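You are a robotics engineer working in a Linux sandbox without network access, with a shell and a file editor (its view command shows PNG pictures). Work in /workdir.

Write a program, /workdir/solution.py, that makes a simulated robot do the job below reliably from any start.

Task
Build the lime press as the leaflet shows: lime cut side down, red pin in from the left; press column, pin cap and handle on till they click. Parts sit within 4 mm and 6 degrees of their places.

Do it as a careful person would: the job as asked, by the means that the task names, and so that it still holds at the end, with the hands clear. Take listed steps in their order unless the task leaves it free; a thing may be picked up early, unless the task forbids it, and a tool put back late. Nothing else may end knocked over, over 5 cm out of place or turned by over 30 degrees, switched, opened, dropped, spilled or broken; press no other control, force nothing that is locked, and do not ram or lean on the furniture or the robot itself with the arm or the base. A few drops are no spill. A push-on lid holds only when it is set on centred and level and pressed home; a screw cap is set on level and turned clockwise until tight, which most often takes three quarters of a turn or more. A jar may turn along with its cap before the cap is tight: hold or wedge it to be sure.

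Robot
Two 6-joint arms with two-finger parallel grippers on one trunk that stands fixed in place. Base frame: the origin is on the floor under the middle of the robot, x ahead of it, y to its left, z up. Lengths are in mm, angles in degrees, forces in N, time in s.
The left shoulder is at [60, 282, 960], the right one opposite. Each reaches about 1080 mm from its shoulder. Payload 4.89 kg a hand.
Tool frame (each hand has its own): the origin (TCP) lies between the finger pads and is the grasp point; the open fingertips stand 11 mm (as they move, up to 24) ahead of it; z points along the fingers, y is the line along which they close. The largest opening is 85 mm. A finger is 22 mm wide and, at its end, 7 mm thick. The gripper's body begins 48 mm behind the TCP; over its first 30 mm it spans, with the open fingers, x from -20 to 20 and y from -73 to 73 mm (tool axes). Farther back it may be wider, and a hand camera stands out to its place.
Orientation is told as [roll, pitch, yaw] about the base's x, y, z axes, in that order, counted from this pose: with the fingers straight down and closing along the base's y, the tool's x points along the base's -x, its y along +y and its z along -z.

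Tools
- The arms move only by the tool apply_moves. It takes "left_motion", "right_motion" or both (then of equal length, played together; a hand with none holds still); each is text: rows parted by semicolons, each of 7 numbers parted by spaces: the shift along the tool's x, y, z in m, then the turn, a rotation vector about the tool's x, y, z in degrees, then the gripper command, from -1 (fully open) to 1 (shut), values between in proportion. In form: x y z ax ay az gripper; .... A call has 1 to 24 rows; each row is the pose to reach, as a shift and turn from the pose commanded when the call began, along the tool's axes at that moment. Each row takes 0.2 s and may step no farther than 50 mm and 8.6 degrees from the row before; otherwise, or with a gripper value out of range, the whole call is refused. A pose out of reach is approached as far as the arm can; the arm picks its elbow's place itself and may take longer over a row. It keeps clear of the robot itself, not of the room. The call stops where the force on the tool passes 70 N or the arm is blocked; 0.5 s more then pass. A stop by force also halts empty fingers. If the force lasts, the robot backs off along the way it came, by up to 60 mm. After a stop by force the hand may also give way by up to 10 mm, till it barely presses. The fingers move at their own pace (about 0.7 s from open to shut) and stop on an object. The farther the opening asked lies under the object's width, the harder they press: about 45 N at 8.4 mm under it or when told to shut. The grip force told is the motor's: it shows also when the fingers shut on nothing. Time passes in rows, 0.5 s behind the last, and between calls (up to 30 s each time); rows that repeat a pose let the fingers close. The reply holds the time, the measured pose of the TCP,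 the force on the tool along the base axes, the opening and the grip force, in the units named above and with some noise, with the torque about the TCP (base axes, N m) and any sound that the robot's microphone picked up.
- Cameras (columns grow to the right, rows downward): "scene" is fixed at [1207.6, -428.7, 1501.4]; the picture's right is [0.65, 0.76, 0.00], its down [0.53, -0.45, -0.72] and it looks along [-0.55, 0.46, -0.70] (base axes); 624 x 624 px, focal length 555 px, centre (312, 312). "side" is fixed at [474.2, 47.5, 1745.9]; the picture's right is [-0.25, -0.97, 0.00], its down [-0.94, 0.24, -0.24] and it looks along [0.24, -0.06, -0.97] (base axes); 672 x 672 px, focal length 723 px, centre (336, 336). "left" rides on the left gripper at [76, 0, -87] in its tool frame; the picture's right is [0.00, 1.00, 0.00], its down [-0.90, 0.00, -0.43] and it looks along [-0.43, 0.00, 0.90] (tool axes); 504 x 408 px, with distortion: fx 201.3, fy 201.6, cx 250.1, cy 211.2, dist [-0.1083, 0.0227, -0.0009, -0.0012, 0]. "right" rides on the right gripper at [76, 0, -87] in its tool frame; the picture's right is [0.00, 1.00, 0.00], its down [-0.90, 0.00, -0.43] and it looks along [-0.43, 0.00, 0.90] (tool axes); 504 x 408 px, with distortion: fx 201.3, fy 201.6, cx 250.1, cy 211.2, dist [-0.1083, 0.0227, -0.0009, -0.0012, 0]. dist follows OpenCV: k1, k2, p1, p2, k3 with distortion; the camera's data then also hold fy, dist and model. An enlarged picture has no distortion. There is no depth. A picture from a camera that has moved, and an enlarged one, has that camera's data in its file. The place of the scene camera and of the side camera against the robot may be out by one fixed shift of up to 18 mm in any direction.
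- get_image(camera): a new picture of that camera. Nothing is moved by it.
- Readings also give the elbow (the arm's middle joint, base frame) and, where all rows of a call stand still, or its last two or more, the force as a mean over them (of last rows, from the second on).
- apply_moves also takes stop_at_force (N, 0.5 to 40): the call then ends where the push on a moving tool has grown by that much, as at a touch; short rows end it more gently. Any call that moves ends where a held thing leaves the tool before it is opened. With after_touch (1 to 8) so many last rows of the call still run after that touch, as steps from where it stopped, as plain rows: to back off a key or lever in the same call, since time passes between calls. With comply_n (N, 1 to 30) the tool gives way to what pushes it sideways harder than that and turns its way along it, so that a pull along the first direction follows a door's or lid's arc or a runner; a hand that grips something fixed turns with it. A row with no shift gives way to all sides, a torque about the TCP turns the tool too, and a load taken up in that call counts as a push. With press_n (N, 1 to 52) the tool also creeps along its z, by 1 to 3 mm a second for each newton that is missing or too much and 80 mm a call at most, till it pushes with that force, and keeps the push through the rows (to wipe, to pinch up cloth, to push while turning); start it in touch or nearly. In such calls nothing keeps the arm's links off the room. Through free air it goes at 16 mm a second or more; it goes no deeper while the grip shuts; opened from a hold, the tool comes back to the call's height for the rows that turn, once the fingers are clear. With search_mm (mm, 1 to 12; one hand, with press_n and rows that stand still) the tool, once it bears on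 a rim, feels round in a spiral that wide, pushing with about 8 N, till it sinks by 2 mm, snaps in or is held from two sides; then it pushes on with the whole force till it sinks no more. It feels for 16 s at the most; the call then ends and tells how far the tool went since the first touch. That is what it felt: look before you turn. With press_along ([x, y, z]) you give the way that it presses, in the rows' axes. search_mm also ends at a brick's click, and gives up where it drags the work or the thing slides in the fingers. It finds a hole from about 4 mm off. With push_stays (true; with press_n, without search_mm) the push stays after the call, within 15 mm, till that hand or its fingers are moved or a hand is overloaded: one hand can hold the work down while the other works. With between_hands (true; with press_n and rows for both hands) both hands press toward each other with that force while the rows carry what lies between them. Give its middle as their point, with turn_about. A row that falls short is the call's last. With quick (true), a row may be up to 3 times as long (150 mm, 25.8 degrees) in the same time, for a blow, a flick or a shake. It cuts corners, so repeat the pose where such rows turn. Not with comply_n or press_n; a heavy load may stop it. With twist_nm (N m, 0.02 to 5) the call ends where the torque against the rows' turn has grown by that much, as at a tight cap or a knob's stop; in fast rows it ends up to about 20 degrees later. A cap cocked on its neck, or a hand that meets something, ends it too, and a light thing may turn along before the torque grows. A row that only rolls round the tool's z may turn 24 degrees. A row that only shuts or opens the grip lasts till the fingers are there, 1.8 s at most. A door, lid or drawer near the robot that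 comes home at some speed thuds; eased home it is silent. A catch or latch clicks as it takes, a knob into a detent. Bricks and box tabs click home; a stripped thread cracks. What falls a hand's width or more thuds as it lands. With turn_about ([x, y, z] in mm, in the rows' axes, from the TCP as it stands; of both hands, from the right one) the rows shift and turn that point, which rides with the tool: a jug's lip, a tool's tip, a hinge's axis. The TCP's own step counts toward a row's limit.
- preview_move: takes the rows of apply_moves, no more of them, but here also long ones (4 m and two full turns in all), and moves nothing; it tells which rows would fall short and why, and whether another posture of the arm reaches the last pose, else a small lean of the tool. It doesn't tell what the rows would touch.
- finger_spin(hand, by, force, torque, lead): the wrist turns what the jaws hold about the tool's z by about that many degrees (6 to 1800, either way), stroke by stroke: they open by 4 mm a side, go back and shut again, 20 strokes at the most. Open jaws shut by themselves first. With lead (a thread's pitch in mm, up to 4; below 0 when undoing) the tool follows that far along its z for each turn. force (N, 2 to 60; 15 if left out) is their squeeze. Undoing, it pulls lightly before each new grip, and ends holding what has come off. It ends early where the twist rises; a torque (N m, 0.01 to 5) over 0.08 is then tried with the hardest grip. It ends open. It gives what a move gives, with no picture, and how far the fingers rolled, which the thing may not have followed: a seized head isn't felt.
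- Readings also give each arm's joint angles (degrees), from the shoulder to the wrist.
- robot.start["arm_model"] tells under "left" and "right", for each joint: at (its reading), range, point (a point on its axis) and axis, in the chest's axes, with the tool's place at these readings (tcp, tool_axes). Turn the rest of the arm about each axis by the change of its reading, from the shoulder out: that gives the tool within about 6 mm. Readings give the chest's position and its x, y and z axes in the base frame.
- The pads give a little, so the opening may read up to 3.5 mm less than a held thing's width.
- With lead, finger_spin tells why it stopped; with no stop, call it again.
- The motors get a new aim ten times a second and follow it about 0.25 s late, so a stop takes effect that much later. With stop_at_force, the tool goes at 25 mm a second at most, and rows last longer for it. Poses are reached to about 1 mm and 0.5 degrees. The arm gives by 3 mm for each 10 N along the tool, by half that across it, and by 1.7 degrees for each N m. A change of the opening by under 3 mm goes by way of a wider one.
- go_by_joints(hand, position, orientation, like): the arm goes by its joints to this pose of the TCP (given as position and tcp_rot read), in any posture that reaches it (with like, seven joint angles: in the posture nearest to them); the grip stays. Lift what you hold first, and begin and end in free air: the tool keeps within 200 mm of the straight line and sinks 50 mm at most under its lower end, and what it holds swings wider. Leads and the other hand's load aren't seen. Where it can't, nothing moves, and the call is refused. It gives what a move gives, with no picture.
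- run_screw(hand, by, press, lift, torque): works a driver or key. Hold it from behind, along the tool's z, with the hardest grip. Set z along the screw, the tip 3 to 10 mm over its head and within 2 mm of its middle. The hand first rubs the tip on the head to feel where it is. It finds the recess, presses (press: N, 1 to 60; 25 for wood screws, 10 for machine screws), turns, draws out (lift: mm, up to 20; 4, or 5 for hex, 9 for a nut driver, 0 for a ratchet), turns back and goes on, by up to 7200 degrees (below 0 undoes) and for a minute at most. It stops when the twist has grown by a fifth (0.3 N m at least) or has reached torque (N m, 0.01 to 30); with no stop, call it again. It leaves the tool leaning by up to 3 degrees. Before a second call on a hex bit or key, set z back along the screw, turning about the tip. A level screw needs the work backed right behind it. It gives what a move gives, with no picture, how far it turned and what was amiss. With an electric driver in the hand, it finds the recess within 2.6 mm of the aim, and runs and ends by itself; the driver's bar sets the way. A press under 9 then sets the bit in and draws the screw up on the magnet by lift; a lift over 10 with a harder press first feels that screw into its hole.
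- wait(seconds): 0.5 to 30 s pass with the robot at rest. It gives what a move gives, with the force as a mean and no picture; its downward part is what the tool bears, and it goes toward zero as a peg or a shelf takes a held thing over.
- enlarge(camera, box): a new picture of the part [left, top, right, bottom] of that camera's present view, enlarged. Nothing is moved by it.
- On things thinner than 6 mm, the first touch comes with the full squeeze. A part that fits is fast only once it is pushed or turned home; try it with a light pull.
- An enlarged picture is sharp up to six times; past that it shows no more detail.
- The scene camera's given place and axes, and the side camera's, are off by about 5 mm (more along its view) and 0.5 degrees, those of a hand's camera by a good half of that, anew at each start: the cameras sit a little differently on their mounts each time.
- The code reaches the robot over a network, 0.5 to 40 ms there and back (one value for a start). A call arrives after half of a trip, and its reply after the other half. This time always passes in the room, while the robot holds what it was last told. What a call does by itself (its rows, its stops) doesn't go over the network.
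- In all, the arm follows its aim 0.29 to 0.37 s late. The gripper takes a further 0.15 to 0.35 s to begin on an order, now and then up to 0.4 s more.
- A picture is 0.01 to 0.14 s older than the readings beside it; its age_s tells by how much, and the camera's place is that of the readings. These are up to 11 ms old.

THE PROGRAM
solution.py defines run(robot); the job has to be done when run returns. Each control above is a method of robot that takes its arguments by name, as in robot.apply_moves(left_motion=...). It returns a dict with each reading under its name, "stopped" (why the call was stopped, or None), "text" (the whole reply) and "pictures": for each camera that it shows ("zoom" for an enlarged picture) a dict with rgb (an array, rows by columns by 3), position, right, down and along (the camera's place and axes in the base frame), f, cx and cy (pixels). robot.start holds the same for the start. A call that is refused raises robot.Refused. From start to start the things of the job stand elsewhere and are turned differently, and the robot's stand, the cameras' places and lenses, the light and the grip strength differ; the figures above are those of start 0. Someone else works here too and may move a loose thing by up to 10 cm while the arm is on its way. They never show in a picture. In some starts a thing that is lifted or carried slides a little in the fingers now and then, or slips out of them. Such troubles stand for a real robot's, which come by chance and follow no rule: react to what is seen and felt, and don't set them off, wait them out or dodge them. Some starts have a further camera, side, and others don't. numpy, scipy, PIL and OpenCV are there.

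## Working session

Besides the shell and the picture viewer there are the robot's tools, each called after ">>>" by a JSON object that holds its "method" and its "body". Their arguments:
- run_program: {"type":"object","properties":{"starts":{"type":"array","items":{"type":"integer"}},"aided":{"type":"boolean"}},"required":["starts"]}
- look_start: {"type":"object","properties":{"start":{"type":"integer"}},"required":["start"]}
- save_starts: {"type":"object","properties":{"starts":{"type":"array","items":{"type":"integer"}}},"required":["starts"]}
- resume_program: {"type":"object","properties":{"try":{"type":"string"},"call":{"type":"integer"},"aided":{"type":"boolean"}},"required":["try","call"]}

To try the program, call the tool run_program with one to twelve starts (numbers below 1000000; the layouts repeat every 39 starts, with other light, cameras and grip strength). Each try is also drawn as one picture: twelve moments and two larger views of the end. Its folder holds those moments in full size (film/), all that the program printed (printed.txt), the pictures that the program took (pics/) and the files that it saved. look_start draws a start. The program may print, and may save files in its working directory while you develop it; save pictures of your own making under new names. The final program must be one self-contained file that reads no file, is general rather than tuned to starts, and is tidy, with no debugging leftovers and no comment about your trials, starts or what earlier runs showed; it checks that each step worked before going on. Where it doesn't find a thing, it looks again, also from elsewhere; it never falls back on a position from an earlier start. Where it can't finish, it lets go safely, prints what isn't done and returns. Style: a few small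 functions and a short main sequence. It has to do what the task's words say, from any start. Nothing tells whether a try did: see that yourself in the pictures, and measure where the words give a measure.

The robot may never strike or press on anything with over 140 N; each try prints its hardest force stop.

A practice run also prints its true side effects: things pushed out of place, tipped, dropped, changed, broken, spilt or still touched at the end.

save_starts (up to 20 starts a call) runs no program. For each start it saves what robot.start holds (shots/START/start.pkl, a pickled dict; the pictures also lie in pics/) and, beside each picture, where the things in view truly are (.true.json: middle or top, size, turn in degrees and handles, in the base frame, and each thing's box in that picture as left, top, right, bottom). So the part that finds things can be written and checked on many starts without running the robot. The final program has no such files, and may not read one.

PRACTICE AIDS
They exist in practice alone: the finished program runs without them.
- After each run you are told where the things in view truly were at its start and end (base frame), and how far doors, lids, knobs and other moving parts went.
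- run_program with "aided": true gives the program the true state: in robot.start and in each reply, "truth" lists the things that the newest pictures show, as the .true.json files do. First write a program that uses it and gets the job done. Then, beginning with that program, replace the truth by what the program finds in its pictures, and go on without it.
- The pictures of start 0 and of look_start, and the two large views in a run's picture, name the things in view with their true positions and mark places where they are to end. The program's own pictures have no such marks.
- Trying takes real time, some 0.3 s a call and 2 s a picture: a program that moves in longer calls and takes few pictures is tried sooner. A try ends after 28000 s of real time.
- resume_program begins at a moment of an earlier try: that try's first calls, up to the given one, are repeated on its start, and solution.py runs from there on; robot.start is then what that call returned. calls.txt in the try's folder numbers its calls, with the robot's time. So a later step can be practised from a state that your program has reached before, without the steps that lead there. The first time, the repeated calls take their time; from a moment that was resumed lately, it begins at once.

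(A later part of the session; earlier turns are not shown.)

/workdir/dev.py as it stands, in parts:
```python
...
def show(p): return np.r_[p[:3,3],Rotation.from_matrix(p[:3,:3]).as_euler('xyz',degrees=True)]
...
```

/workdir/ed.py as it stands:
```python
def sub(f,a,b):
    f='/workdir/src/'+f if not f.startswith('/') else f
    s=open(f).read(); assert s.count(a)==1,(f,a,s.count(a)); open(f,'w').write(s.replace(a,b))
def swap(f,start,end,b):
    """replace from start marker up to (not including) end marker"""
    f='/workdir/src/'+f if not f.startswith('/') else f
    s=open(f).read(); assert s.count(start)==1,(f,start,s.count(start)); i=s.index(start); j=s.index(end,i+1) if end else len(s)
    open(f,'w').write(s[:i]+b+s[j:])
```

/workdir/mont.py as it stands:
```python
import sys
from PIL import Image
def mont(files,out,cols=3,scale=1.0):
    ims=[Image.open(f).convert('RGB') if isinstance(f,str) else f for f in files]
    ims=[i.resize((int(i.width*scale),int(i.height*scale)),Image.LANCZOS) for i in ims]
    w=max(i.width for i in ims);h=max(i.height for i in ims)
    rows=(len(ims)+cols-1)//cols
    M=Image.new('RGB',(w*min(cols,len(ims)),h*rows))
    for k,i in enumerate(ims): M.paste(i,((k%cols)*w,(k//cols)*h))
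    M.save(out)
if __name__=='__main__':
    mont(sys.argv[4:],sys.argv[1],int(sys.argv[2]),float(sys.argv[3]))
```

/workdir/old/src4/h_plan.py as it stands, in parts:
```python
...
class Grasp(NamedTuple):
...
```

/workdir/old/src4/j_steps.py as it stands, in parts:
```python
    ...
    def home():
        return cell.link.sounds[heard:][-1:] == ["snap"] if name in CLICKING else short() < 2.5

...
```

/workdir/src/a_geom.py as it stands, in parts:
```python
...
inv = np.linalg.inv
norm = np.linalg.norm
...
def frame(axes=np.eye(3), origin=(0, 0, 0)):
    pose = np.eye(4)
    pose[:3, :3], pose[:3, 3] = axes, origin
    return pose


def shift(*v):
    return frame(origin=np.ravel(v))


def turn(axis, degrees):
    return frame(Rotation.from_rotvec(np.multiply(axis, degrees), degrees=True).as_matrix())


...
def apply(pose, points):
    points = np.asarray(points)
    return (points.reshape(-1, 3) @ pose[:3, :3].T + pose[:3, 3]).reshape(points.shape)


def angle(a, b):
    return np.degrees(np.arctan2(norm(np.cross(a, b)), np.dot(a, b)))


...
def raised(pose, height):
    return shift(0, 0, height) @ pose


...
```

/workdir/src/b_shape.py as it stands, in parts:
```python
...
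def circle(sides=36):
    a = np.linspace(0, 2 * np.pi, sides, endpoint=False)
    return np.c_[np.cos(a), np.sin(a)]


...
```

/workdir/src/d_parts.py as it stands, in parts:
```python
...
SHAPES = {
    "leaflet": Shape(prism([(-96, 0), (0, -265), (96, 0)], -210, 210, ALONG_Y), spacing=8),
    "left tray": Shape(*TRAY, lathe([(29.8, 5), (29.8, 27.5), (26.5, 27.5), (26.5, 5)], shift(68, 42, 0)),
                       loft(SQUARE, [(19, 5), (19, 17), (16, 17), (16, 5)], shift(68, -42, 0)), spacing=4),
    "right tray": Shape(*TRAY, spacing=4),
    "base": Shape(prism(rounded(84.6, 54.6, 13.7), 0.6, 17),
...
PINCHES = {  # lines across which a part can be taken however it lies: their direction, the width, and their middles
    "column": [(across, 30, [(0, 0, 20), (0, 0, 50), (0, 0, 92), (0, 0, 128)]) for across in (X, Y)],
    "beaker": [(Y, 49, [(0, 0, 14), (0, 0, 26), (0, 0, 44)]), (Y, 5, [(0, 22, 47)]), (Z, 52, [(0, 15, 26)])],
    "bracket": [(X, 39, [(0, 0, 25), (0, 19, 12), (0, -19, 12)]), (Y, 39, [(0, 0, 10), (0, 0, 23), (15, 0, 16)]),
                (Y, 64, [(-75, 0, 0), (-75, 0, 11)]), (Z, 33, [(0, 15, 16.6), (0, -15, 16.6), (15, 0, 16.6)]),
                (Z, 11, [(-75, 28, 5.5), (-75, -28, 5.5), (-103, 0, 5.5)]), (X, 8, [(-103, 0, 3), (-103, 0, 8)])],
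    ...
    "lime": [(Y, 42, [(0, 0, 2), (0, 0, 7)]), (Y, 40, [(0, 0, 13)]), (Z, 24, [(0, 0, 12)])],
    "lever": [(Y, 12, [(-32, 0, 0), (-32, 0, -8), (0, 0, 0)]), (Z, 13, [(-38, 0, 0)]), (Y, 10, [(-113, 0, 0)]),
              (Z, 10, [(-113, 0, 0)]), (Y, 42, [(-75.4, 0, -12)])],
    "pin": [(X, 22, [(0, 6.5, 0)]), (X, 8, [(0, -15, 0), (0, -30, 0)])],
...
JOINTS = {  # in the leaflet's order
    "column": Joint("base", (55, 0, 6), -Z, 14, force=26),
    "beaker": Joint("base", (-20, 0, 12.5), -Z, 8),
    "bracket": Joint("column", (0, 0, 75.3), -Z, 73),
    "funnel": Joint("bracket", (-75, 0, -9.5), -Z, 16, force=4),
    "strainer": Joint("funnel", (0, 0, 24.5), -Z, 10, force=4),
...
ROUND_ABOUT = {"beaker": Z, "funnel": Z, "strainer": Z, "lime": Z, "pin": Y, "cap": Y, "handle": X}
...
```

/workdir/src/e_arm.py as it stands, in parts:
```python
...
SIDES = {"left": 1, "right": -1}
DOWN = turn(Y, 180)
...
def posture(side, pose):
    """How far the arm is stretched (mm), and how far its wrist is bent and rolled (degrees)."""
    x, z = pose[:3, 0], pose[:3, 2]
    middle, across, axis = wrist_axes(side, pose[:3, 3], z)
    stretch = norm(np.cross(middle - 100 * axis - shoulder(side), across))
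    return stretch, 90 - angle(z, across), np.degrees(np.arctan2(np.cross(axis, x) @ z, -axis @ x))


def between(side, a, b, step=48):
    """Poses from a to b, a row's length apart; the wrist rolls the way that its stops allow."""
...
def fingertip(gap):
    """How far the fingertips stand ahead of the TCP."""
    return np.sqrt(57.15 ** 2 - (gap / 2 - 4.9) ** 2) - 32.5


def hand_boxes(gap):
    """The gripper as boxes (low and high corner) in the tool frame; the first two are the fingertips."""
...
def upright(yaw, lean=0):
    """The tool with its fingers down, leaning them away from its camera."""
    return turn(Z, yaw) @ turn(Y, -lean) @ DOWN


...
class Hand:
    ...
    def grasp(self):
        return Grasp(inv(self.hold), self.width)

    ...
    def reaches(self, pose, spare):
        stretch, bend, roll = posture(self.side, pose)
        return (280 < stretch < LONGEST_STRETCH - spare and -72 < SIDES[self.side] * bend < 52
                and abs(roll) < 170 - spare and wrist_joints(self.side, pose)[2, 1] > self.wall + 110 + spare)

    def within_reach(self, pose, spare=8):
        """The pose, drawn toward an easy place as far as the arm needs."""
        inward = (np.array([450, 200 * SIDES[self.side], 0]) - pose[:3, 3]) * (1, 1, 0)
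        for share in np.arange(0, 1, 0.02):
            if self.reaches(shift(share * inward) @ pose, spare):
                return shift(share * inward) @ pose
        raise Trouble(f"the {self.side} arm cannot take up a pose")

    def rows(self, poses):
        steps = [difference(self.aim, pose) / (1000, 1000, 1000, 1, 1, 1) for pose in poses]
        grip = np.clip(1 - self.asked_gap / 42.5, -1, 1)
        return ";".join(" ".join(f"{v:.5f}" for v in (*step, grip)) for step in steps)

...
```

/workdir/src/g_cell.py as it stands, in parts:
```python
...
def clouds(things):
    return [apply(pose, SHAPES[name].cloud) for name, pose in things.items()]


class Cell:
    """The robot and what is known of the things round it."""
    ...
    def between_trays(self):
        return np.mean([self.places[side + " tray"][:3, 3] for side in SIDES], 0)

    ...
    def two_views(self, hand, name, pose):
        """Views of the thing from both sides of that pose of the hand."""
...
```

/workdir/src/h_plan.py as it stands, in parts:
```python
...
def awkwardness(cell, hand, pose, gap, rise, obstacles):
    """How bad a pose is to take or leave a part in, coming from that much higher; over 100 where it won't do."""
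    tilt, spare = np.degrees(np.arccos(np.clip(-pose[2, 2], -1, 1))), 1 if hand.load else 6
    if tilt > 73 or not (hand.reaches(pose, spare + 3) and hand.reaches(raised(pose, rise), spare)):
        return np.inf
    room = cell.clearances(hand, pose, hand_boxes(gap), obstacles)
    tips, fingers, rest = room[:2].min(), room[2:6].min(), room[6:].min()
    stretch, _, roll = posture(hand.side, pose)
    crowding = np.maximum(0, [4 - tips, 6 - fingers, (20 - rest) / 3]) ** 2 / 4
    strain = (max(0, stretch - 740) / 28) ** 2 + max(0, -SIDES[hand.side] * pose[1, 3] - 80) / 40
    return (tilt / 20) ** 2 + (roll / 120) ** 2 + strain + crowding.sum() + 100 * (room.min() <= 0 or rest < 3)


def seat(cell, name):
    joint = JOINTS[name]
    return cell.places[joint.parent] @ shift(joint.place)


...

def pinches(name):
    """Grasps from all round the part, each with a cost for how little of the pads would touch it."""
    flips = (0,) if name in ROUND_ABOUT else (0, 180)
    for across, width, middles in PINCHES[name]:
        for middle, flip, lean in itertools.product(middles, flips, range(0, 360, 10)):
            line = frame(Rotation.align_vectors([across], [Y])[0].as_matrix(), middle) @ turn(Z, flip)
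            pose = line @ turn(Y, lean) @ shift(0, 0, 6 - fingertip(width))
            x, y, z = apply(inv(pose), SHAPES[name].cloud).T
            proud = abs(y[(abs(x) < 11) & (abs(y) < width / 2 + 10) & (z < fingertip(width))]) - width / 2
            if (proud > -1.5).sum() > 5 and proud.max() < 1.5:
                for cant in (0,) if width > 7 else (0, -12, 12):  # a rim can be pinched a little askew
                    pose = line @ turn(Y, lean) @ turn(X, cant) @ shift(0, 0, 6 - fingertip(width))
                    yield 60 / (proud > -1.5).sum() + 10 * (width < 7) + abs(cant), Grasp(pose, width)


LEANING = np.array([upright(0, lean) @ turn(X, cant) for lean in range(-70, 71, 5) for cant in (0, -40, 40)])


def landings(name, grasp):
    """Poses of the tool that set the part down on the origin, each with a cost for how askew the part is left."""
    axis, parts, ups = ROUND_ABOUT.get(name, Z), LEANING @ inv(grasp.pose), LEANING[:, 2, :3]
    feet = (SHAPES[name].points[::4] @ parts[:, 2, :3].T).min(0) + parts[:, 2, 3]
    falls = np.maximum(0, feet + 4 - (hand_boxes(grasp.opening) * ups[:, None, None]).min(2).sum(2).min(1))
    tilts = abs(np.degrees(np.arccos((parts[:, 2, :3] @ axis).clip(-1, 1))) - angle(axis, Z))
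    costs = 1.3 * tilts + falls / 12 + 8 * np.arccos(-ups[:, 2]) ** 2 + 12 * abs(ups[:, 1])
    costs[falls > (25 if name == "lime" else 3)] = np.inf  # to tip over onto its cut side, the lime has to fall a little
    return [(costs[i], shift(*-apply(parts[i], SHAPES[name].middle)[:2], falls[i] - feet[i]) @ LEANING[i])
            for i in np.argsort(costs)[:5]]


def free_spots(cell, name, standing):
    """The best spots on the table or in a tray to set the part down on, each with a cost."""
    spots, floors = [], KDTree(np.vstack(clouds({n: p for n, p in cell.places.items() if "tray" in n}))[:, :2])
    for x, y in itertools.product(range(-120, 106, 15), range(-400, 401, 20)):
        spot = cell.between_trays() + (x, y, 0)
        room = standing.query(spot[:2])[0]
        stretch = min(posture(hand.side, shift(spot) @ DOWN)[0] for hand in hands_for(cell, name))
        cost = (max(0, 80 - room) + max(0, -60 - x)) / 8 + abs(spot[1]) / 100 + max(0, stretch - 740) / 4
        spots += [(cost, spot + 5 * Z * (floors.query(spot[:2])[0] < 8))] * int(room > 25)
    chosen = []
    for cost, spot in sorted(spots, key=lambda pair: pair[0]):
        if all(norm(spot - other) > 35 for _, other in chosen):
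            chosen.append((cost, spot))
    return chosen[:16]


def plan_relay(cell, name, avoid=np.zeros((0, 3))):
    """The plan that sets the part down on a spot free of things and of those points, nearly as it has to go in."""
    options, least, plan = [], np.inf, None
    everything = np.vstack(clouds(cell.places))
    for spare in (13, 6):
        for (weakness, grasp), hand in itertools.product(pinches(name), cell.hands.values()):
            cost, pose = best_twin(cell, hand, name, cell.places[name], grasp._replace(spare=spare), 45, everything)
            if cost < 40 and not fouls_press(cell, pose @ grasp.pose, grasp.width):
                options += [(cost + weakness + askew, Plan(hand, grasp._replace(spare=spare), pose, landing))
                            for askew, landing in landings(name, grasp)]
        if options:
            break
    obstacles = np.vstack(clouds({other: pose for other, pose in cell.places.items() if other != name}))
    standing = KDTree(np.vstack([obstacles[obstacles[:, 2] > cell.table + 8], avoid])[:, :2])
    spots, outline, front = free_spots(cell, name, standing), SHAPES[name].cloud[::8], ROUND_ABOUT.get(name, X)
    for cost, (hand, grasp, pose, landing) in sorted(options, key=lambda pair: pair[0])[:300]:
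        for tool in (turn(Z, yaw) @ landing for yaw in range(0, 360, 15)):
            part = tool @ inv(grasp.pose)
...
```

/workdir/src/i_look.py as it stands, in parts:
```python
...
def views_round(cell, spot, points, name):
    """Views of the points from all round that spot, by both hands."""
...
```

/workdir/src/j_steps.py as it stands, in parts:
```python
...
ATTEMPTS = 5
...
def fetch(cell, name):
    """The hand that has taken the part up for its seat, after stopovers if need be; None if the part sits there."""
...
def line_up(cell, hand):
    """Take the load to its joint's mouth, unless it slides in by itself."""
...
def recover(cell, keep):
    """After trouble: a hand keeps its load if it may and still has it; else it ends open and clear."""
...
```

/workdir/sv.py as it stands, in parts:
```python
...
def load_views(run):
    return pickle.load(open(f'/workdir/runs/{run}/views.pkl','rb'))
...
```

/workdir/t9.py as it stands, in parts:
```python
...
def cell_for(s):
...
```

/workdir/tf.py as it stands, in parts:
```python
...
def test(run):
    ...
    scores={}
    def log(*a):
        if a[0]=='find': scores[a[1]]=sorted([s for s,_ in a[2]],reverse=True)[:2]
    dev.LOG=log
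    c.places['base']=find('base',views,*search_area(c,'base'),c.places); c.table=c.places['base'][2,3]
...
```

```bash
cd /workdir && cat t9.py t10.py dev.py x_drop.py ed.py; for r in runs/0{3,4}*/log.txt; do grep -h "studied" $r | sed "s|^|$r |"; done | awk '{print}' | sed 's/runs\///; s/\/log.txt//' | cut -c1-110 | awk '{k=$1" "$4; if(!(k in s)){s[k]=1; print}}' | sort -k4,4 | head -150
```

```text
from dev import *
import dev,tr,time,sys
dev.LOG=lambda *a:None
class R: start={k:v for s in SIDES for k,v in {s+'_position':[360,285*SIDES[s],1100],s+'_tcp_rot':[0,0,0],s+'_finger_gap':85}.items()}
def cell_for(s):
    T=tr.truth(s); P=from_truth(T)
    if 'left tray' not in P:
        P['left tray']=shift(P['bracket'][:3,3]*(1,1,0)+(862-857.5,-40,740))
    L=P['left tray']; 
    P['right tray']=shift(0,-390,0)@L
    P.setdefault('pin',L@shift(-60,-35,16)); P.setdefault('cap',L@shift(-88,-337,16)); P.setdefault('handle',L@shift(-25,-395,17)); P.setdefault('lever',L@shift(96,-335,23.5))
    if 'funnel' in P:
        t=T[NAMES['funnel']]; P['funnel']=P['funnel']@shift(0,0,16)@turn(Z,{8: 330, 10: 90, 12: 0, 14: 180, 17: 330, 19: 0, 23: 90, 24: 15, 30: 0, 31: 0, 32: 15, 33: 0, 36: 15, 37: 0}.get(s,0))@turn(Y,t['tilt'])@shift(0,0,-16)
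    c=Cell(R); c.places=P; c.table=740
    for h in c.hands.values():
        h.wall=L[1,3]-195-600
    return c
def test(s):
    c=cell_for(s); out='%2d '%s; t0=time.time()
    b=c.places['base']
    if abs(heading(b[:3,0]))>30 or b[0,3]>845:
        try: _,h,g,path,dg=plan_slide(c); out+=f" SLIDE {h.side[0]} {(path[-1]-b)[:2,3].round()} {dg:.0f}"; c.places['base']=path[-1]
        except Exception: out+=" NO SLIDE"
    for n in JOINTS:
        if n not in c.places: out+=f' {n}:?'
        else:
            try:
                h,g,_,_=plan_pick(c,n) or plan_relay(c,n); a=best_twin(c,h,n,c.places[n],g,45); b=best_seat(c,h,n,g)
                out+=f' {n[:3]} {h.side[0]}{angle((a[1]@g.pose)[:3,2],-Z):2.0f}/{angle((b[1]@g.pose)[:3,2],-Z):2.0f} {a[0]:3.0f}+{b[0]:<2.0f}'
            except Trouble as e: out+=f' {n.upper():>9s} FAILS  '
        c.places[n]=seat(c,n)
    return out+f' {time.time()-t0:.0f}s'
if __name__=='__main__':
    from multiprocessing import Pool
    for o in Pool(2).imap(test,[int(a) for a in sys.argv[1:]] or range(39)): print(o)
"""offline relay planning for typical fallen attitudes"""
from t9 import *
import dev
CASES={'column':[turn(Y,87)],'beaker':[turn(Y,90),turn(Y,180)],'bracket':[turn(Y,162),turn(X,90),turn(X,180)@turn(Y,18)],'funnel':[turn(Y,180),turn(Y,69)],'strainer':[turn(Y,180),turn(Y,90)],
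'lime':[turn(Y,180),turn(Y,165)],'lever':[turn(X,90),turn(X,180),np.eye(4)],'pin':[turn(X,-90),turn(X,10)],'cap':[turn(X,90),turn(X,-90),np.eye(4)],'handle':[np.eye(4)]}
def one(a):
    n,i=a; rng=np.random.default_rng(i+len(n)+int(sys.argv[1])); lay=int(rng.choice([0,6,9,15,18,21,24,36])); c=cell_for(lay)
    for m in JOINTS:
        if m==n: break
        c.places[m]=seat(c,m); c.built.append(m)
    p=turn(Z,rng.uniform(0,360))@CASES[n][i]; del c.places[n]
    pts=np.vstack(clouds(c.places)); pts=pts[pts[:,2]>748]
    for _ in range(500):
        xy=c.places['base'][:2,3]+rng.uniform(-170,170,2)*(0.8,1)-(40,0); q=shift(*(xy-apply(p,SHAPES[n].middle)[:2]),745-apply(p,SHAPES[n].cloud)[:,2].min())@p
        from scipy.spatial import cKDTree
        if cKDTree(pts[:,:2]).query(apply(q,SHAPES[n].cloud[::9])[:,:2])[0].min()>6 and xy[0]>c.between_trays()[0]-150: break
    c.places[n]=q; out=[f'{n} {i} L{lay} at {xy.round()}:']; t0=time.time()
    dev.LOG=lambda *a: out.append(' '.join(str(x) for x in a[2:]) if a[0]=='relay' else f'| direct {a[2]}' if a[2] else '|')
    try:
        for _ in range(3):
            if plan_pick(c,n): break
            pl=plan_relay(c,n); r=pl.stopover@inv(pl.grasp.pose); ax=ROUND_ABOUT.get(n,Z); tilt=abs(angle(r[:3,:3]@ax,Z)-angle(ax,Z)); out.append('tilt %.0f'%tilt)
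            if tilt>8: break
            c.places[n]=r
    except Trouble as e: out.append(str(e))
    return ' '.join(out)+' T%.0f'%(time.time()-t0)
if __name__=='__main__':
    np.set_printoptions(precision=1)
    from multiprocessing import Pool
    for o in Pool(2).imap(one,[(n,i) for n in CASES if n in sys.argv or len(sys.argv)<3 for i in range(len(CASES[n]))]): print(o,flush=True)
import glob, json, pickle, os
from PIL import Image
def load_src(names=None):
    G=globals()
    for f in sorted(glob.glob('/workdir/src/*.py')):
        if names is None or os.path.basename(f)[0] in names: exec(compile(open(f).read(),f,'exec'),G)
LOG=print
load_src()
np.set_printoptions(precision=2,suppress=True,linewidth=160)
def pic(path):
    p=json.load(open(path[:-4]+'.json')); p['rgb']=np.array(Image.open(path).convert('RGB')); return p
def draw(view,items,k=2,crop=None):
    im=cv2.resize(view.rgb,None,fx=k,fy=k,interpolation=cv2.INTER_CUBIC)
    allp=[]
    for shape,pose in items:
        _,px,_=view.outline(shape,pose); allp.append(px)
        for u in (px+.5)*k-.5: cv2.circle(im,(int(round(u[0]*8)),int(round(u[1]*8))),8,(255,0,255),-1,cv2.LINE_AA,3)
    im=Image.fromarray(im)
    if crop is not None and len(np.vstack(allp)):
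        a=np.vstack(allp)*k; im=im.crop((*(a.min(0)-crop).astype(int),*(a.max(0)+crop).astype(int)))
    return im
from mont import mont
def show(p): return np.r_[p[:3,3],Rotation.from_matrix(p[:3,:3]).as_euler('xyz',degrees=True)]
def ortho(view,origin,u,v,ur,vr,k=8,grid=5):
    us=np.arange(ur[0],ur[1],1/k); vs=np.arange(vr[1],vr[0],-1/k)
    P=np.asarray(origin)+us[None,:,None]*np.asarray(u)+vs[:,None,None]*np.asarray(v)
    im=sample(view.rgb,view.project(P)).copy(); ov=im.copy()
    for a in range(int(np.ceil(ur[0]/grid))*grid,int(ur[1]),grid):
        x=int(round((a-ur[0])*k)); cv2.line(ov,(x,0),(x,len(vs)),(0,255,255),1)
        if a%(2*grid)==0: cv2.putText(im,str(a),(x+1,10),0,.36,(255,0,0),1);cv2.putText(ov,str(a),(x+1,10),0,.36,(255,0,0),1)
    for a in range(int(np.ceil(vr[0]/grid))*grid,int(vr[1]),grid):
        y=int(round((vr[1]-a)*k)); cv2.line(ov,(0,y),(len(us),y),(0,255,255),1)
        if a%(2*grid)==0: cv2.putText(im,str(a),(0,y-2),0,.36,(255,0,0),1);cv2.putText(ov,str(a),(0,y-2),0,.36,(255,0,0),1)
    return Image.fromarray(cv2.addWeighted(im,.7,ov,.3,0))
def survey(path):
    log,T=pickle.load(open(path+'/survey.pkl','rb'))
    return [(side,tag,{**p,'rgb':cv2.imdecode(p['rgb'],1)},pose) for side,tag,p,pose in log],T
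NAMES={'base':'press base','column':'press column','beaker':'juice beaker','bracket':'ring bracket','funnel':'press funnel','strainer':'press strainer','lime':'key lime half','lever':'press lever','pin':'pivot pin','cap':'pin cap','handle':'lever handle','left tray':'left press parts tray','right tray':'right press parts tray','leaflet':'lime press leaflet'}
def from_truth(T):
    P={}
    for n,k in NAMES.items():
        if k not in T: continue
        t=T[k]; c=np.array(t['centre'],float); foot=t['foot_top_z'][0]; R=turn(Z,t['yaw']+90)
        if n in('pin','cap','handle','lever'):
            if n in('pin','cap'): R=turn(Z,t['yaw']-90)
            P[n]=shift(c)@R@shift({'pin':(0,14,0),'cap':(0,8,0),'handle':(35,0,0),'lever':(57,0,4.5)}[n])
        elif n=='funnel': P[n]=shift(c[0],c[1],c[2]-16)
        else: P[n]=shift(c[0],c[1],745 if foot>743 else 740)@R@shift(43.5*(n=='bracket'),0,0)
    return P
SURVEYS=sorted(glob.glob('/workdir/runs/02[67]_start*'))

DEV['drops']={}
_play=Hand.play
def _dropping_play(self,poses,**o):
    d=DEV['drops']
    if self.load in d and not o:
        t0=DEV.setdefault(('t0',self.load),DEV['clock'])
        left=int((t0+d[self.load]-DEV['clock'])/0.2)
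        if left<len(poses):
            name=self.load; left=max(left,0); d.pop(name); gap=self.asked_gap
            if left and (s:=_play(self,poses[:left])): return s
            self.load=None; self.asked_gap=min(85,self.gap+9); _play(self,(poses[left:]+poses[-1:]*3)[:3]); _play(self,[self.aim]*3); self.asked_gap=gap; _play(self,[self.aim]*2)
            self.load=name; self.link.robot.wait(seconds=2)
            t={t['name']:t for t in self.link.robot.get_image(camera='scene').get('truth',[])}.get(NAMES[name])
            print('INJ',name,'t%.0f'%DEV['clock'],self.pose[:3,3].round(),'->',t and (t['centre'],t['yaw'],t['tilt']))
            raise Trouble('injected')
    return _play(self,poses,**o)
Hand.play=_dropping_play
_real=_run
def _run(robot):
    rng=np.random.default_rng(int(abs(np.sum(robot.start['pictures']['scene']['rgb'],dtype=np.int64))%100000))
    DEV['drops']={n:rng.uniform(1.5,7) for n in rng.choice(list(JOINTS),NDROPS,replace=False)}
    _real(robot)
NDROPS=3
def sub(f,a,b):
    f='/workdir/src/'+f if not f.startswith('/') else f
    s=open(f).read(); assert s.count(a)==1,(f,a,s.count(a)); open(f,'w').write(s.replace(a,b))
def swap(f,start,end,b):
    """replace from start marker up to (not including) end marker"""
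    f='/workdir/src/'+f if not f.startswith('/') else f
    s=open(f).read(); assert s.count(start)==1,(f,start,s.count(start)); i=s.index(start); j=s.index(end,i+1) if end else len(s)
    open(f,'w').write(s[:i]+b+s[j:])
038_start0  238 studied beaker [ 811.  -300.4  773.5] up [-0.4  0.1  0.9] 0.58
038_start18  239 studied beaker [ 733.  -364.3  765.6] up [-0. -0.  1.] 0.53
038_start21  260 studied beaker [733.   26.9 778.9] up [-0. -0.  1.] 0.61
038_start6  246 studied beaker [739.6 -37.1 783.9] up [-0.  0.  1.] 0.55
038_start9  864 studied beaker [928.8  40.7 884.9] up [-0.5 -0.   0.9] 0.29
041_start14  232 studied beaker [ 743.6 -201.8  768.1] up [-0.  0.  1.] 0.25
038_start11  327 studied bracket [807.2 -28.9 855.9] up [0.8 0.  0.7] 0.58
038_start15  301 studied bracket [753.3  63.  784.8] up [-0.1  1.   0. ] 0.53
038_start2  380 studied bracket [754.8  30.  770. ] up [-0.2 -0.1  1. ] 0.56
038_start6  488 studied bracket [730.2 209.8 770.6] up [-0.1 -0.4  0.9] 0.55
041_start10  284 studied bracket [812.2 248.3 761.9] up [-0. -0.  1.] 0.62
042_start28  290 studied bracket [679.5 170.1 769.1] up [-0.  -0.3  1. ] 0.57
038_start11 1052 studied cap [ 757.6 -184.6  755. ] up [ 0. -0.  1.] 0.56
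038_start9  212 studied column [939.5 -11.2 763.9] up [-1.  -0.1 -0.1] 0.48
041_start3  187 studied column [847.2 346.9 813. ] up [0. 0. 1.] 0.45
038_start18  539 studied funnel [882.7 304.7 756.2] up [-0. -0.  1.] 0.65
038_start21  520 studied funnel [693.6 254.2 761.1] up [-0.  0.  1.] 0.62
038_start18 1058 studied handle [650.8 -54.7 751.9] up [0. 0. 1.] 0.55
038_start21 1256 studied handle [659.6  17.6 765.5] up [ 0.5  0.  -0.8] 0.54
041_start10 1440 studied handle [ 779.4 -136.6  760. ] up [-0.  0. -1.] 0.54
041_start8  922 studied handle [715.   47.2 752.5] up [-0.  0.  1.] 0.43
038_start2  790 studied lever [746.4 -55.5 866.2] up [0.2 0.  1. ] 0.4
038_start21  884 studied lever [775.4  37.1 814.9] up [-0.1  0.4  0.9] 0.29
041_start10 1064 studied lever [ 911.1 -125.2  758.3] up [0. 0. 1.] 0.49
041_start8  520 studied lever [ 800.5 -173.5  758.8] up [0. 0. 1.] 0.49
042_start28 1010 studied lever [776.6 -43.3 755.6] up [-0.  -0.1 -1. ] 0.49
038_start11  700 studied lime [ 788.6 -257.3  767. ] up [-0.8  0.1  0.6] 0.58
041_start33  745 studied lime [785.3 -83.8 858.2] up [0.4 0.2 0.9] 0.49
042_start26  440 studied lime [ 743.5 -434.   751.8] up [-0.   0.1  1. ] 0.53
042_start28  776 studied lime [ 603.1 -271.2  763.2] up [-0.6 -0.1  0.8] 0.67
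042_start33  516 studied lime [ 881.7 -337.5  756.9] up [0.1 0.1 1. ] 0.78
038_start0  739 studied pin [724.2 173.9 773.3] up [-0. -1. -0.] 0.52
041_start19  598 studied pin [849.1 163.5 753.1] up [-0.1  0.2  1. ] 0.59
041_start4  637 studied pin [802.1 108.4 755.4] up [-0. -0.  1.] 0.49
041_start5  602 studied pin [752.4 157.2 755.6] up [-0.  0.  1.] 0.49
042_start5  572 studied pin [753.6 243.8 752.1] up [-0.   0.2  1. ] 0.49
038_start6  781 studied strainer [867.8   7.6 747.3] up [-0.  0.  1.] 0.5
041_start10  606 studied strainer [ 975.9 -248.8  758. ] up [-0.2 -0.1  1. ] 0.49
041_start33  433 studied strainer [ 739.5 -445.2  748.3] up [-0. -0.  1.] 0.52
042_start28  528 studied strainer [ 717.7 -236.3  753.4] up [0. 0. 1.] 0.53
042_start29  439 studied strainer [ 999.7 -330.8  747.7] up [ 0. -0.  1.] 0.5
042_start4  420 studied strainer [ 838.5 -293.4  753.7] up [0. 0. 1.] 0.47
```

```bash
cd /workdir && cp -r src old/src8 && cat > mock.py <<'EOF'
"""kinematic mock of fetch()/line_up for fallen parts: mock.py SEED0 SEED1 names..."""
from t9 import *
import dev,traceback
from scipy.spatial import ConvexHull
def fib(n):
    i=np.arange(n)+.5; z=1-2*i/n; a=i*2.399963; return np.c_[np.sqrt(1-z*z)*np.cos(a),np.sqrt(1-z*z)*np.sin(a),z]
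_H={}
def tumble(n,p,rng):
    if n not in _H:
        t=SHAPES[n].triangles; ar=norm(np.cross(t[:,1]-t[:,0],t[:,2]-t[:,0]),axis=1); com=(t.mean(1)*ar[:,None]).sum(0)/ar.sum()
        pts=SHAPES[n].points; _H[n]=(pts[ConvexHull(pts).vertices]-com,com)
    V,com=_H[n]; R=p[:3,:3].copy(); R=Rotation.from_rotvec(rng.normal(0,0.03,3)).as_matrix()@R
    ring=[Rotation.from_rotvec(np.radians(1.5)*np.array([np.cos(a),np.sin(a),0])).as_matrix() for a in np.linspace(0,2*np.pi,24,endpoint=False)]
    h=lambda R:-(V@R[2]).min()
    for _ in range(200):
        c=min((Q@R for Q in ring),key=h)
        if h(c)>h(R)-2e-3: break
        R=c
    c=apply(p,com); return frame(R,np.r_[c[:2],745+h(R)]-R@com)
class Robot:
    def __init__(s,c): s.c=c; s.t=0; s.true={}; s.held=None; s.rng=None
    def apply_moves(s,**k):
        side='left' if 'left_motion' in k else 'right'; h=s.c.hands[side]; p=s.c.link.aims[side]; s.t+=0.5+0.2*len(k[side+'_motion'].split(';'))
        gap=h.asked_gap
        if s.want and s.want[0]==side and gap<s.want[1]: gap=s.want[1]
        return {side+'_position':p[:3,3],side+'_tcp_rot':Rotation.from_matrix((p@inv(DOWN))[:3,:3]).as_euler('xyz',degrees=True),side+'_finger_gap':gap,side+'_ft_force':[0,0,0],'stopped':None,'text':''}
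    def enlarge(s,**k): return {'pictures':{'zoom':None},'stopped':None,'text':''}
Cell.view=lambda *a,**k:None
def locate_(cell,hand,name,pose): cell.two_views(hand,name,pose); return True
dev.locate=locate_; dev.refresh=locate_; dev.confirm=dev.gauge=dev.regauge=lambda *a:None
dev.SAY=dev.TRUTH=lambda *a:None
_grab=dev.grab
def grab_(cell,hand,name,grasp):
    cell.link.robot.want=(hand.side,grasp.width-(2 if name=='lime' else 0)); _grab(cell,hand,name,grasp)
dev.grab=grab_
def study_(cell,name,pose):
    R=cell.link.robot; R.want=None; m=apply(pose,SHAPES[name].middle); views_round(cell,m,m[None]+np.eye(3),name)
    cell.places[name]=tumble(name,pose,R.rng) if R.started else pose; R.started=True; R.ups.append(cell.places[name][2,:3].round(1).tolist()); return True
dev.study=study_
def one(a):
    n,seed=a; rng=np.random.default_rng(seed*31+len(n)); lay=int(rng.choice([0,6,9,15,18,21,24,36,17,28,8,5,33])); c=cell_for(lay)
    R=c.link.robot=Robot(c); R.rng=rng; R.want=None; R.started=False; R.ups=[]
    for m in JOINTS:
        if m==n: break
        c.places[m]=seat(c,m); c.built.append(m)
    p=tumble(n,frame(Rotation.random(random_state=seed).as_matrix()),rng); home=c.places.pop(n)
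    pts=np.vstack(clouds(c.places)); pts=KDTree(pts[pts[:,2]>748][:,:2])
    for _ in range(900):
        s=rng.uniform(0,1); xy=s*c.places['base'][:2,3]+(1-s)*home[:2,3]+rng.normal(0,50,2); q=shift(*(xy-apply(p,SHAPES[n].middle)[:2]),0)@p
        if pts.query(apply(q,SHAPES[n].cloud[::9])[:,:2])[0].min()>4 and xy[0]>c.between_trays()[0]-150: break
    c.last_seen[n]=q; out=[f'{n} s{seed} L{lay} {xy.round()}:']; t0=time.process_time()
    dev.LOG=lambda *a: out.append(f'[{a[2][0]} {a[3]} w{a[5]} {a[7]}>{a[8]}]') if a[0]=='relay' and 'v' in sys.argv else None
    res='FAIL'
    for attempt in range(ATTEMPTS):
        try:
            if attempt: R.want=None if not any(h.load for h in c.hands.values()) else R.want; recover(c,False)
            h=fetch(c,n); line_up(c,h); res='ok'; break
        except Trouble as e: out.append('!'+str(e)+'@'+'/'.join(f.name for f in traceback.extract_tb(e.__traceback__)[2:-1]))
    return f'{res} '+' '.join(out)+f' {len(R.ups)-1} relays {R.ups[:6]} cpu{time.process_time()-t0:.0f}'
if __name__=='__main__':
    from multiprocessing import Pool
    for o in Pool(2).imap(one,[(n,i) for n in JOINTS if n in sys.argv for i in range(int(sys.argv[1]),int(sys.argv[2]))]): print(o,flush=True)
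EOF
timeout 570 python3 mock.py 0 8 lever v
```

```text
FAIL lever s0 L17 [ 827. -250.]: !no hand can take the lever as it lies@pick_up !no hand can take the lever as it lies@pick_up !no hand can take the lever as it lies@pick_up !no hand can take the lever as it lies@pick_up !no hand can take the lever as it lies@pick_up 4 relays [[0.0, 0.8, -0.6], [0.0, 0.8, -0.6], [0.0, 0.8, -0.6], [0.0, 0.8, -0.6], [0.0, 0.8, -0.6]] cpu36
ok lever s1 L18 [ 807. -181.]: [r 198 w12 53>70] [r 198 w12 53>70] [r 129 w12 48>70] [r 129 w12 48>70] 2 relays [[0.0, -0.8, -0.6], [0.0, 0.0, -1.0], [-0.1, 0.0, 1.0]] cpu53
ok lever s2 L8 [ 839. -213.]: 0 relays [[-0.1, -0.0, 1.0]] cpu5
ok lever s3 L18 [951. -95.]: [r 182 w12 56>65] [r 182 w12 56>65] [r 133 w12 48>70] [r 133 w12 48>70] 2 relays [[0.0, -0.8, -0.6], [0.0, -0.0, -1.0], [-0.1, 0.0, 1.0]] cpu60
ok lever s4 L36 [981. -78.]: [r 13 w12 26>20] [r 13 w12 26>20] [r 5 w12 6>0] [r 5 w12 6>0] 2 relays [[-0.1, -0.0, 1.0], [-0.1, -0.0, 1.0], [-0.1, 0.0, 1.0]] cpu17
ok lever s5 L0 [ 803. -121.]: 0 relays [[-0.1, -0.0, 1.0]] cpu8
FAIL lever s6 L6 [ 778. -163.]: !no hand can take the lever as it lies@pick_up !no hand can take the lever as it lies@pick_up !no hand can take the lever as it lies@pick_up !no hand can take the lever as it lies@pick_up !no hand can take the lever as it lies@pick_up 4 relays [[0.0, 0.8, -0.6], [0.0, 0.8, -0.6], [0.0, 0.8, -0.6], [0.0, 0.8, -0.6], [0.0, 0.8, -0.6]] cpu24
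ok lever s7 L21 [ 730. -189.]: [r 142 w42 47>70] [r 142 w42 47>70] 1 relays [[0.0, 0.4, -0.9], [-0.1, -0.0, 1.0]] cpu34
```

```bash
cd /workdir && cat > /tmp/a.py <<'EOF'
from mock import *
from sv import load_views
V=load_views('042_start28'); v=V[-1]; c=Cell(R); c.places=dict(v['things']); c.table=740.5; c.built=['base']+list(JOINTS)[:6]
c.hands['right'].wall=-585
dev.LOG=print
print(show(c.places['lever']))
h,g,pose,stop=plan_relay(c,'lever'); t=pose@g.pose; print(h.side,t,posture(h.side,t))
for up in (45,80,120,200): 
    for y in (-50,0,50):
        q=raised(t,up)@shift(0,y,0); print(up,y,np.round(posture(h.side,q)),h.reaches(q,8))
EOF
PYTHONPATH=.:$PYTHONPATH python3 /tmp/a.py; grep -n "wall" runs/042_start28/log.txt; (timeout 500 python3 mock.py 0 6 bracket column v)
```

```text
[847.36 -64.28 763.91 177.41  -3.76  61.27]
relay lever right 121 w 42 lean 64 65 to [ 788.87 -147.56  753.86] up [-0.82  0.    0.57]
right [[   0.18    0.87    0.45  802.98]
 [   0.41   -0.48    0.78 -143.35]
 [   0.9     0.05   -0.44  778.14]
 [   0.      0.      0.      1.  ]] (np.float64(569.0805638666993), np.float64(53.71357836179052), np.float64(-135.01192144247403))
45 -50 [ 523.   52. -138.] True
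45 0 [ 560.   54. -135.] True
45 50 [ 598.   55. -133.] False
80 -50 [ 518.   52. -138.] True
80 0 [ 555.   54. -135.] True
80 50 [ 593.   55. -133.] False
120 -50 [ 514.   52. -138.] True
120 0 [ 552.   54. -135.] True
120 50 [ 591.   55. -133.] False
200 -50 [ 516.   52. -138.] True
200 0 [ 554.   54. -135.] True
200 50 [ 594.   55. -133.] False
32:  78 wall -584.3443373276324
ok column s0 L21 [577.  88.]: 0 relays [[-0.0, 1.0, -0.0]] cpu5
FAIL column s1 L9 [985.  35.]: !no hand can take the column as it lies@pick_up !no hand can take the column as it lies@pick_up !no hand can take the column as it lies@pick_up !no hand can take the column as it lies@pick_up !no hand can take the column as it lies@pick_up 4 relays [[0.0, -1.0, -0.1], [-0.0, -1.0, -0.1], [-0.0, -1.0, -0.0], [-0.0, -1.0, -0.1], [-0.0, -1.0, -0.0]] cpu16
ok column s2 L24 [687. 348.]: 0 relays [[1.0, -0.0, -0.0]] cpu4
ok column s3 L33 [731. -95.]: 0 relays [[-0.0, -1.0, -0.1]] cpu4
ok column s4 L28 [906.  83.]: [l 60 w30 2>70] [l 60 w30 2>70] 1 relays [[0.0, -1.0, -0.0], [-0.0, 1.0, -0.0]] cpu21
ok column s5 L33 [808. -29.]: [r 41 w30 33>55] [r 41 w30 33>55] 1 relays [[1.0, -0.0, -0.1], [0.0, 0.0, 1.0]] cpu24
ok bracket s0 L33 [805. 111.]: [l 52 w39 13>65] [l 52 w39 13>65] 1 relays [[-0.1, 1.0, -0.0], [-0.0, 0.0, 1.0]] cpu23
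ok bracket s1 L15 [670. 223.]: [l 22 w39 50>40] [l 22 w39 50>40] 1 relays [[-0.1, -1.0, 0.0], [-0.0, 0.0, 1.0]] cpu14
ok bracket s2 L0 [754. 196.]: 0 relays [[-0.0, 0.0, 1.0]] cpu3
ok bracket s3 L28 [669. 235.]: 0 relays [[-0.1, -1.0, 0.0]] cpu3
ok bracket s4 L24 [708. 145.]: 0 relays [[-0.0, -0.0, 1.0]] cpu6
ok bracket s5 L24 [682. 172.]: 0 relays [[-0.0, 0.0, 1.0]] cpu5
```

```bash
cd /workdir && cat > /tmp/p.py <<'EOF'
from ed import *
swap('e_arm.py','    def within_reach(self','    def rows(self','''    def within_reach(self, pose, spare=8):
        """The pose, drawn toward an easy one as far as the arm needs."""
        easy = shift(450, 200 * SIDES[self.side], pose[2, 3]) @ DOWN
        inward = (apply(easy, (0, 0, -242)) - apply(pose, (0, 0, -242))) * (1, 1, 0)
        drawn = (shift(share * inward) @ pose for share in np.arange(0, 1, 0.02))
        eased = next((option for option in drawn if self.reaches(option, spare)), None)
        if eased is None:
            eased = next((option for option in between(self.side, pose, easy) if self.reaches(option, spare)), easy)
        return eased

''')
sub('d_parts.py','''    "lever": [(Y, 12, [(-32, 0, 0), (-32, 0, -8), (0, 0, 0)]), (Z, 13, [(-38, 0, 0)]), (Y, 10, [(-113, 0, 0)]),
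              (Z, 10, [(-113, 0, 0)]), (Y, 42, [(-75.4, 0, -12)])],''','''    "lever": [(Y, 12, [(-32, 0, 0), (-32, 0, -8), (0, 0, 0)]), (Z, 13, [(-38, 0, 0)]), (Y, 42, [(-75.4, 0, -12)]),
              *[((0, *across), 10, [(-113, 0, 0)]) for across in circle(16)[:8]]],''')
EOF
python3 - < /tmp/p.py; (timeout 575 python3 mock.py 0 12 lever v)
```

```text
FAIL lever s0 L17 [ 827. -250.]: [r 152 w10 8>46] [r 152 w10 8>46] [r 151 w10 7>46] [r 151 w10 7>46] [r 152 w10 7>46] [r 152 w10 7>46] [r 152 w10 7>46] [r 152 w10 7>46] [r 151 w10 8>46] [r 151 w10 8>46] !the lever does not come to lie as it has to@ [r 151 w10 8>46] [r 151 w10 8>46] [r 151 w10 7>46] [r 151 w10 7>46] [r 152 w10 7>46] [r 152 w10 7>46] [r 153 w10 8>46] [r 153 w10 8>46] [r 152 w10 7>46] [r 152 w10 7>46] !the lever does not come to lie as it has to@ [r 153 w10 8>46] [r 153 w10 8>46] [r 152 w10 7>46] [r 152 w10 7>46] [r 152 w10 7>46] [r 152 w10 7>46] [r 151 w10 6>46] [r 151 w10 6>46] [r 153 w10 7>46] [r 153 w10 7>46] !the lever does not come to lie as it has to@ [r 151 w10 8>46] [r 151 w10 8>46] [r 151 w10 7>46] [r 151 w10 7>46] [r 151 w10 7>46] [r 151 w10 7>46] [r 152 w10 7>46] [r 152 w10 7>46] [r 151 w10 8>46] [r 151 w10 8>46] !the lever does not come to lie as it has to@ [r 152 w10 7>46] [r 152 w10 7>46] [r 152 w10 8>46] [r 152 w10 8>46] [r 151 w10 7>46] [r 151 w10 7>46] [r 153 w10 8>46] [r 153 w10 8>46] [r 152 w10 8>46] [r 152 w10 8>46] !the lever does not come to lie as it has to@ 24 relays [[0.0, 0.8, -0.6], [0.0, 0.8, -0.6], [0.0, 0.8, -0.6], [0.0, 0.8, -0.6], [0.0, 0.8, -0.6], [0.0, 0.8, -0.6]] cpu334
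FAIL lever s1 L18 [ 807. -181.]: [r 151 w10 8>46] [r 151 w10 8>46] [r 153 w10 7>46] [r 153 w10 7>46] [r 153 w10 11>41] [r 153 w10 11>41] [r 150 w10 7>46] [r 150 w10 7>46] [r 157 w10 6>46] [r 157 w10 6>46] !the lever does not come to lie as it has to@ [r 153 w10 11>41] [r 153 w10 11>41] [r 150 w10 8>46] [r 150 w10 8>46] [r 153 w10 11>41] [r 153 w10 11>41] [r 150 w10 8>46] [r 150 w10 8>46] [r 156 w10 7>46] [r 156 w10 7>46] !the lever does not come to lie as it has to@ [r 152 w10 11>41] [r 152 w10 11>41] [r 150 w10 8>46] [r 150 w10 8>46] [r 152 w10 11>41] [r 152 w10 11>41] [r 150 w10 8>46] [r 150 w10 8>46] [r 152 w10 11>41] [r 152 w10 11>41] !the lever does not come to lie as it has to@ [r 150 w10 8>46] [r 150 w10 8>46] [r 153 w10 6>46] [r 153 w10 6>46] [r 152 w10 11>41] [r 152 w10 11>41] [r 150 w10 7>46] [r 150 w10 7>46] [r 155 w10 7>46] [r 155 w10 7>46] !the lever does not come to lie as it has to@ [r 154 w10 8>46] [r 154 w10 8>46] [r 153 w10 8>46] [r 153 w10 8>46] [r 153 w10 12>41] [r 153 w10 12>41] [r 150 w10 7>46] [r 150 w10 7>46] [r 152 w10 11>41] [r 152 w10 11>41] !the lever does not come to lie as it has to@ 24 relays [[0.0, -0.8, -0.6], [0.0, -0.8, -0.6], [0.0, -0.8, -0.6], [0.0, -0.8, -0.6], [0.0, -0.8, -0.6], [0.0, -0.8, -0.6]] cpu292
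ok lever s2 L8 [ 839. -213.]: 0 relays [[-0.1, -0.0, 1.0]] cpu5
```

```bash
cd /workdir && cat > /tmp/p.py <<'EOF'
from ed import *
swap('h_plan.py','def pinches(name)','def free_spots','''def pinches(name):
    """Grasps from all round the part, each with a cost for how little of the pads would touch it."""
    flips, corners = ((0,), (0,)) if name in ROUND_ABOUT else ((0, 180), (0, -7, 7))
    for across, width, middles in PINCHES[name]:
        for middle, flip, corner, lean in itertools.product(middles, flips, corners, range(0, 360, 10)):
            line = frame(Rotation.align_vectors([across], [Y])[0].as_matrix(), middle) @ turn(Z, flip) @ turn(Y, lean)
            back = shift(corner, 0, 6 - abs(corner) / 3 - fingertip(width))
            x, y, z = apply(inv(line @ back), SHAPES[name].cloud).T
            proud = abs(y[(abs(x) < 11) & (abs(y) < width / 2 + 10) & (z < fingertip(width))]) - width / 2
            if (proud > -1.5).sum() > 5 and proud.max() < 1.5:
                for cant in (0,) if width > 7 else (0, -12, 12):  # a rim can be pinched a little askew
                    weakness = 60 / (proud > -1.5).sum() + 10 * (width < 7) + abs(cant) + abs(corner)
                    yield weakness, Grasp(line @ turn(X, cant) @ back, width)


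def tilt(name, ups):
    """How far the part is from lying as it has to go in, with these of its directions up."""
    axis = ROUND_ABOUT.get(name, Z)
    return abs(np.degrees(np.arccos((ups @ axis).clip(-1, 1))) - angle(axis, Z))


@functools.cache
def toppling(name):
    """Directions all round the part, and the tilt at which it comes to rest when it is let go with each of them up."""
    z, points = np.linspace(-1, 1, 4000), SHAPES[name].points[::3] - SHAPES[name].cloud.mean(0)
    around = np.arange(len(z)) * np.pi * (3 - 5 ** 0.5)
    ups = KDTree(np.c_[np.sqrt(1 - z * z) * np.cos(around), np.sqrt(1 - z * z) * np.sin(around), z])
    heights, near = -(ups.data @ points.T).min(1), ups.query(ups.data, 30)[1]
    lower = near[np.arange(len(z)), heights[near].argmin(1)]
    for _ in range(6):
        lower = lower[lower]
    return ups, tilt(name, ups.data[lower])


LEANING = np.array([upright(0, lean) @ turn(X, cant) for lean in range(-70, 71, 5) for cant in (0, -40, 40)])


def landings(name, grasp, lying):
    """Poses of the tool that set the part down on the origin, each with a cost for how askew it will lie."""
    parts, ups, (directions, rests) = LEANING @ inv(grasp.pose), LEANING[:, 2, :3], toppling(name)
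    feet = (SHAPES[name].points[::4] @ parts[:, 2, :3].T).min(0) + parts[:, 2, 3]
    falls = np.maximum(0, feet + 4 - (hand_boxes(grasp.opening) * ups[:, None, None]).min(2).sum(2).min(1))
    ends = rests[directions.query(parts[:, 2, :3], 12)[1]]
    futile = ((ends > 35) * (40 + 150 * (abs(ends - tilt(name, lying[2, :3])) < 20))).mean(1)
    costs = 1.3 * tilt(name, parts[:, 2, :3]) + futile + falls / 12 + 8 * np.arccos(-ups[:, 2]) ** 2 + 12 * abs(ups[:, 1])
    costs[falls > (25 if name == "lime" else 3)] = np.inf  # to tip over onto its cut side, the lime has to fall a little
    return [(costs[i], shift(*-apply(parts[i], SHAPES[name].middle)[:2], falls[i] - feet[i]) @ LEANING[i])
            for i in np.argsort(costs)[:5]]


''')
sub('h_plan.py','landings(name, grasp)]','landings(name, grasp, pose)]')
sub('h_plan.py','''    tilt, spare = np.degrees(np.arccos(np.clip(-pose[2, 2], -1, 1))), 1 if hand.load else 6
    if tilt > 73''','''    slant, spare = np.degrees(np.arccos(np.clip(-pose[2, 2], -1, 1))), 1 if hand.load else 6
    if slant > 73''')
sub('h_plan.py','return (tilt / 20)','return (slant / 20)')
sub('/workdir/mock.py',"for attempt in range(ATTEMPTS):","for attempt in range(2):\n        if len(R.ups)>4: break")
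sub('/workdir/mock.py',"dev.LOG=lambda *a: out.append(f'[{a[2][0]} {a[3]} w{a[5]} {a[7]}>{a[8]}]') if a[0]=='relay' and 'v' in sys.argv else None",
"""def log(*a):
        if a[0]=='relay' and 'v' in sys.argv and not (out[-1][0]=='[' and R.logged==len(R.ups)): out.append(f'[{a[2][0]} {a[3]} w{a[5]} {a[7]}>{a[8]}]'); R.logged=len(R.ups)
    dev.LOG=log""")
EOF
python3 - < /tmp/p.py; cat > /tmp/a.py <<'EOF'
from dev import *
for n in JOINTS:
    d,r=toppling(n); u,c=np.unique((r/10).round()*10,return_counts=True); t=tilt(n,d.data)
    print(n,dict(zip(u.astype(int).tolist(),(c/40).round().astype(int).tolist())),'goal basin up to',t[r<35].max().round(),'safe',t[r>=35].min().round() if (r>=35).any() else '')
EOF
PYTHONPATH=.:$PYTHONPATH python3 /tmp/a.py; (timeout 540 python3 mock.py 0 10 lever v)
```

```text
column {0: 1, 90: 98, 180: 1} goal basin up to 13.0 safe 11.0
beaker {0: 15, 90: 72, 180: 13} goal basin up to 45.0 safe 45.0
bracket {0: 32, 90: 37, 120: 3, 170: 28} goal basin up to 81.0 safe 56.0
funnel {0: 3, 30: 69, 180: 29} goal basin up to 116.0 safe 115.0
strainer {0: 34, 90: 30, 180: 36} goal basin up to 72.0 safe 72.0
lime {0: 30, 180: 70} goal basin up to 67.0 safe 66.0
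lever {10: 38, 130: 43, 150: 6, 170: 4, 180: 8} goal basin up to 95.0 safe 60.0
pin {10: 95, 90: 5} goal basin up to 88.0 safe 63.0
cap {0: 58, 90: 42} goal basin up to 37.0 safe 32.0
handle {0: 96, 90: 4} goal basin up to 77.0 safe 73.0
ok lever s0 L17 [ 827. -250.]: [r 129 w10 53>46] 1 relays [[0.0, 0.8, -0.6], [-0.1, 0.0, 1.0]] cpu48
ok lever s1 L18 [ 807. -181.]: [r 133 w10 52>64] 1 relays [[0.0, -0.8, -0.6], [-0.1, 0.0, 1.0]] cpu44
ok lever s2 L8 [ 839. -213.]: 0 relays [[-0.1, -0.0, 1.0]] cpu5
ok lever s3 L18 [951. -95.]: [r 200 w12 56>70] 1 relays [[0.0, -0.8, -0.6], [-0.1, -0.0, 1.0]] cpu24
ok lever s4 L36 [981. -78.]: [r 13 w12 26>20] [r 5 w12 6>0] 2 relays [[-0.1, -0.0, 1.0], [-0.1, -0.0, 1.0], [-0.1, 0.0, 1.0]] cpu34
ok lever s5 L0 [ 803. -121.]: 0 relays [[-0.1, -0.0, 1.0]] cpu7
ok lever s6 L6 [ 778. -163.]: [r 237 w10 7>71] [r 138 w42 48>55] 2 relays [[0.0, 0.8, -0.6], [0.0, -0.0, -1.0], [-0.1, -0.0, 1.0]] cpu104
ok lever s7 L21 [ 730. -189.]: [r 142 w42 47>70] 1 relays [[0.0, 0.4, -0.9], [-0.1, -0.0, 1.0]] cpu67
ok lever s8 L36 [962. -78.]: [r 34 w10 45>40] [r 34 w10 45>40] 2 relays [[-0.1, 0.0, 1.0], [-0.1, -0.0, 1.0], [-0.1, -0.0, 1.0]] cpu33
ok lever s9 L15 [797. -58.]: [r 9 w10 4>10] 1 relays [[-0.1, -0.0, 1.0], [-0.1, 0.0, 1.0]] cpu31
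```

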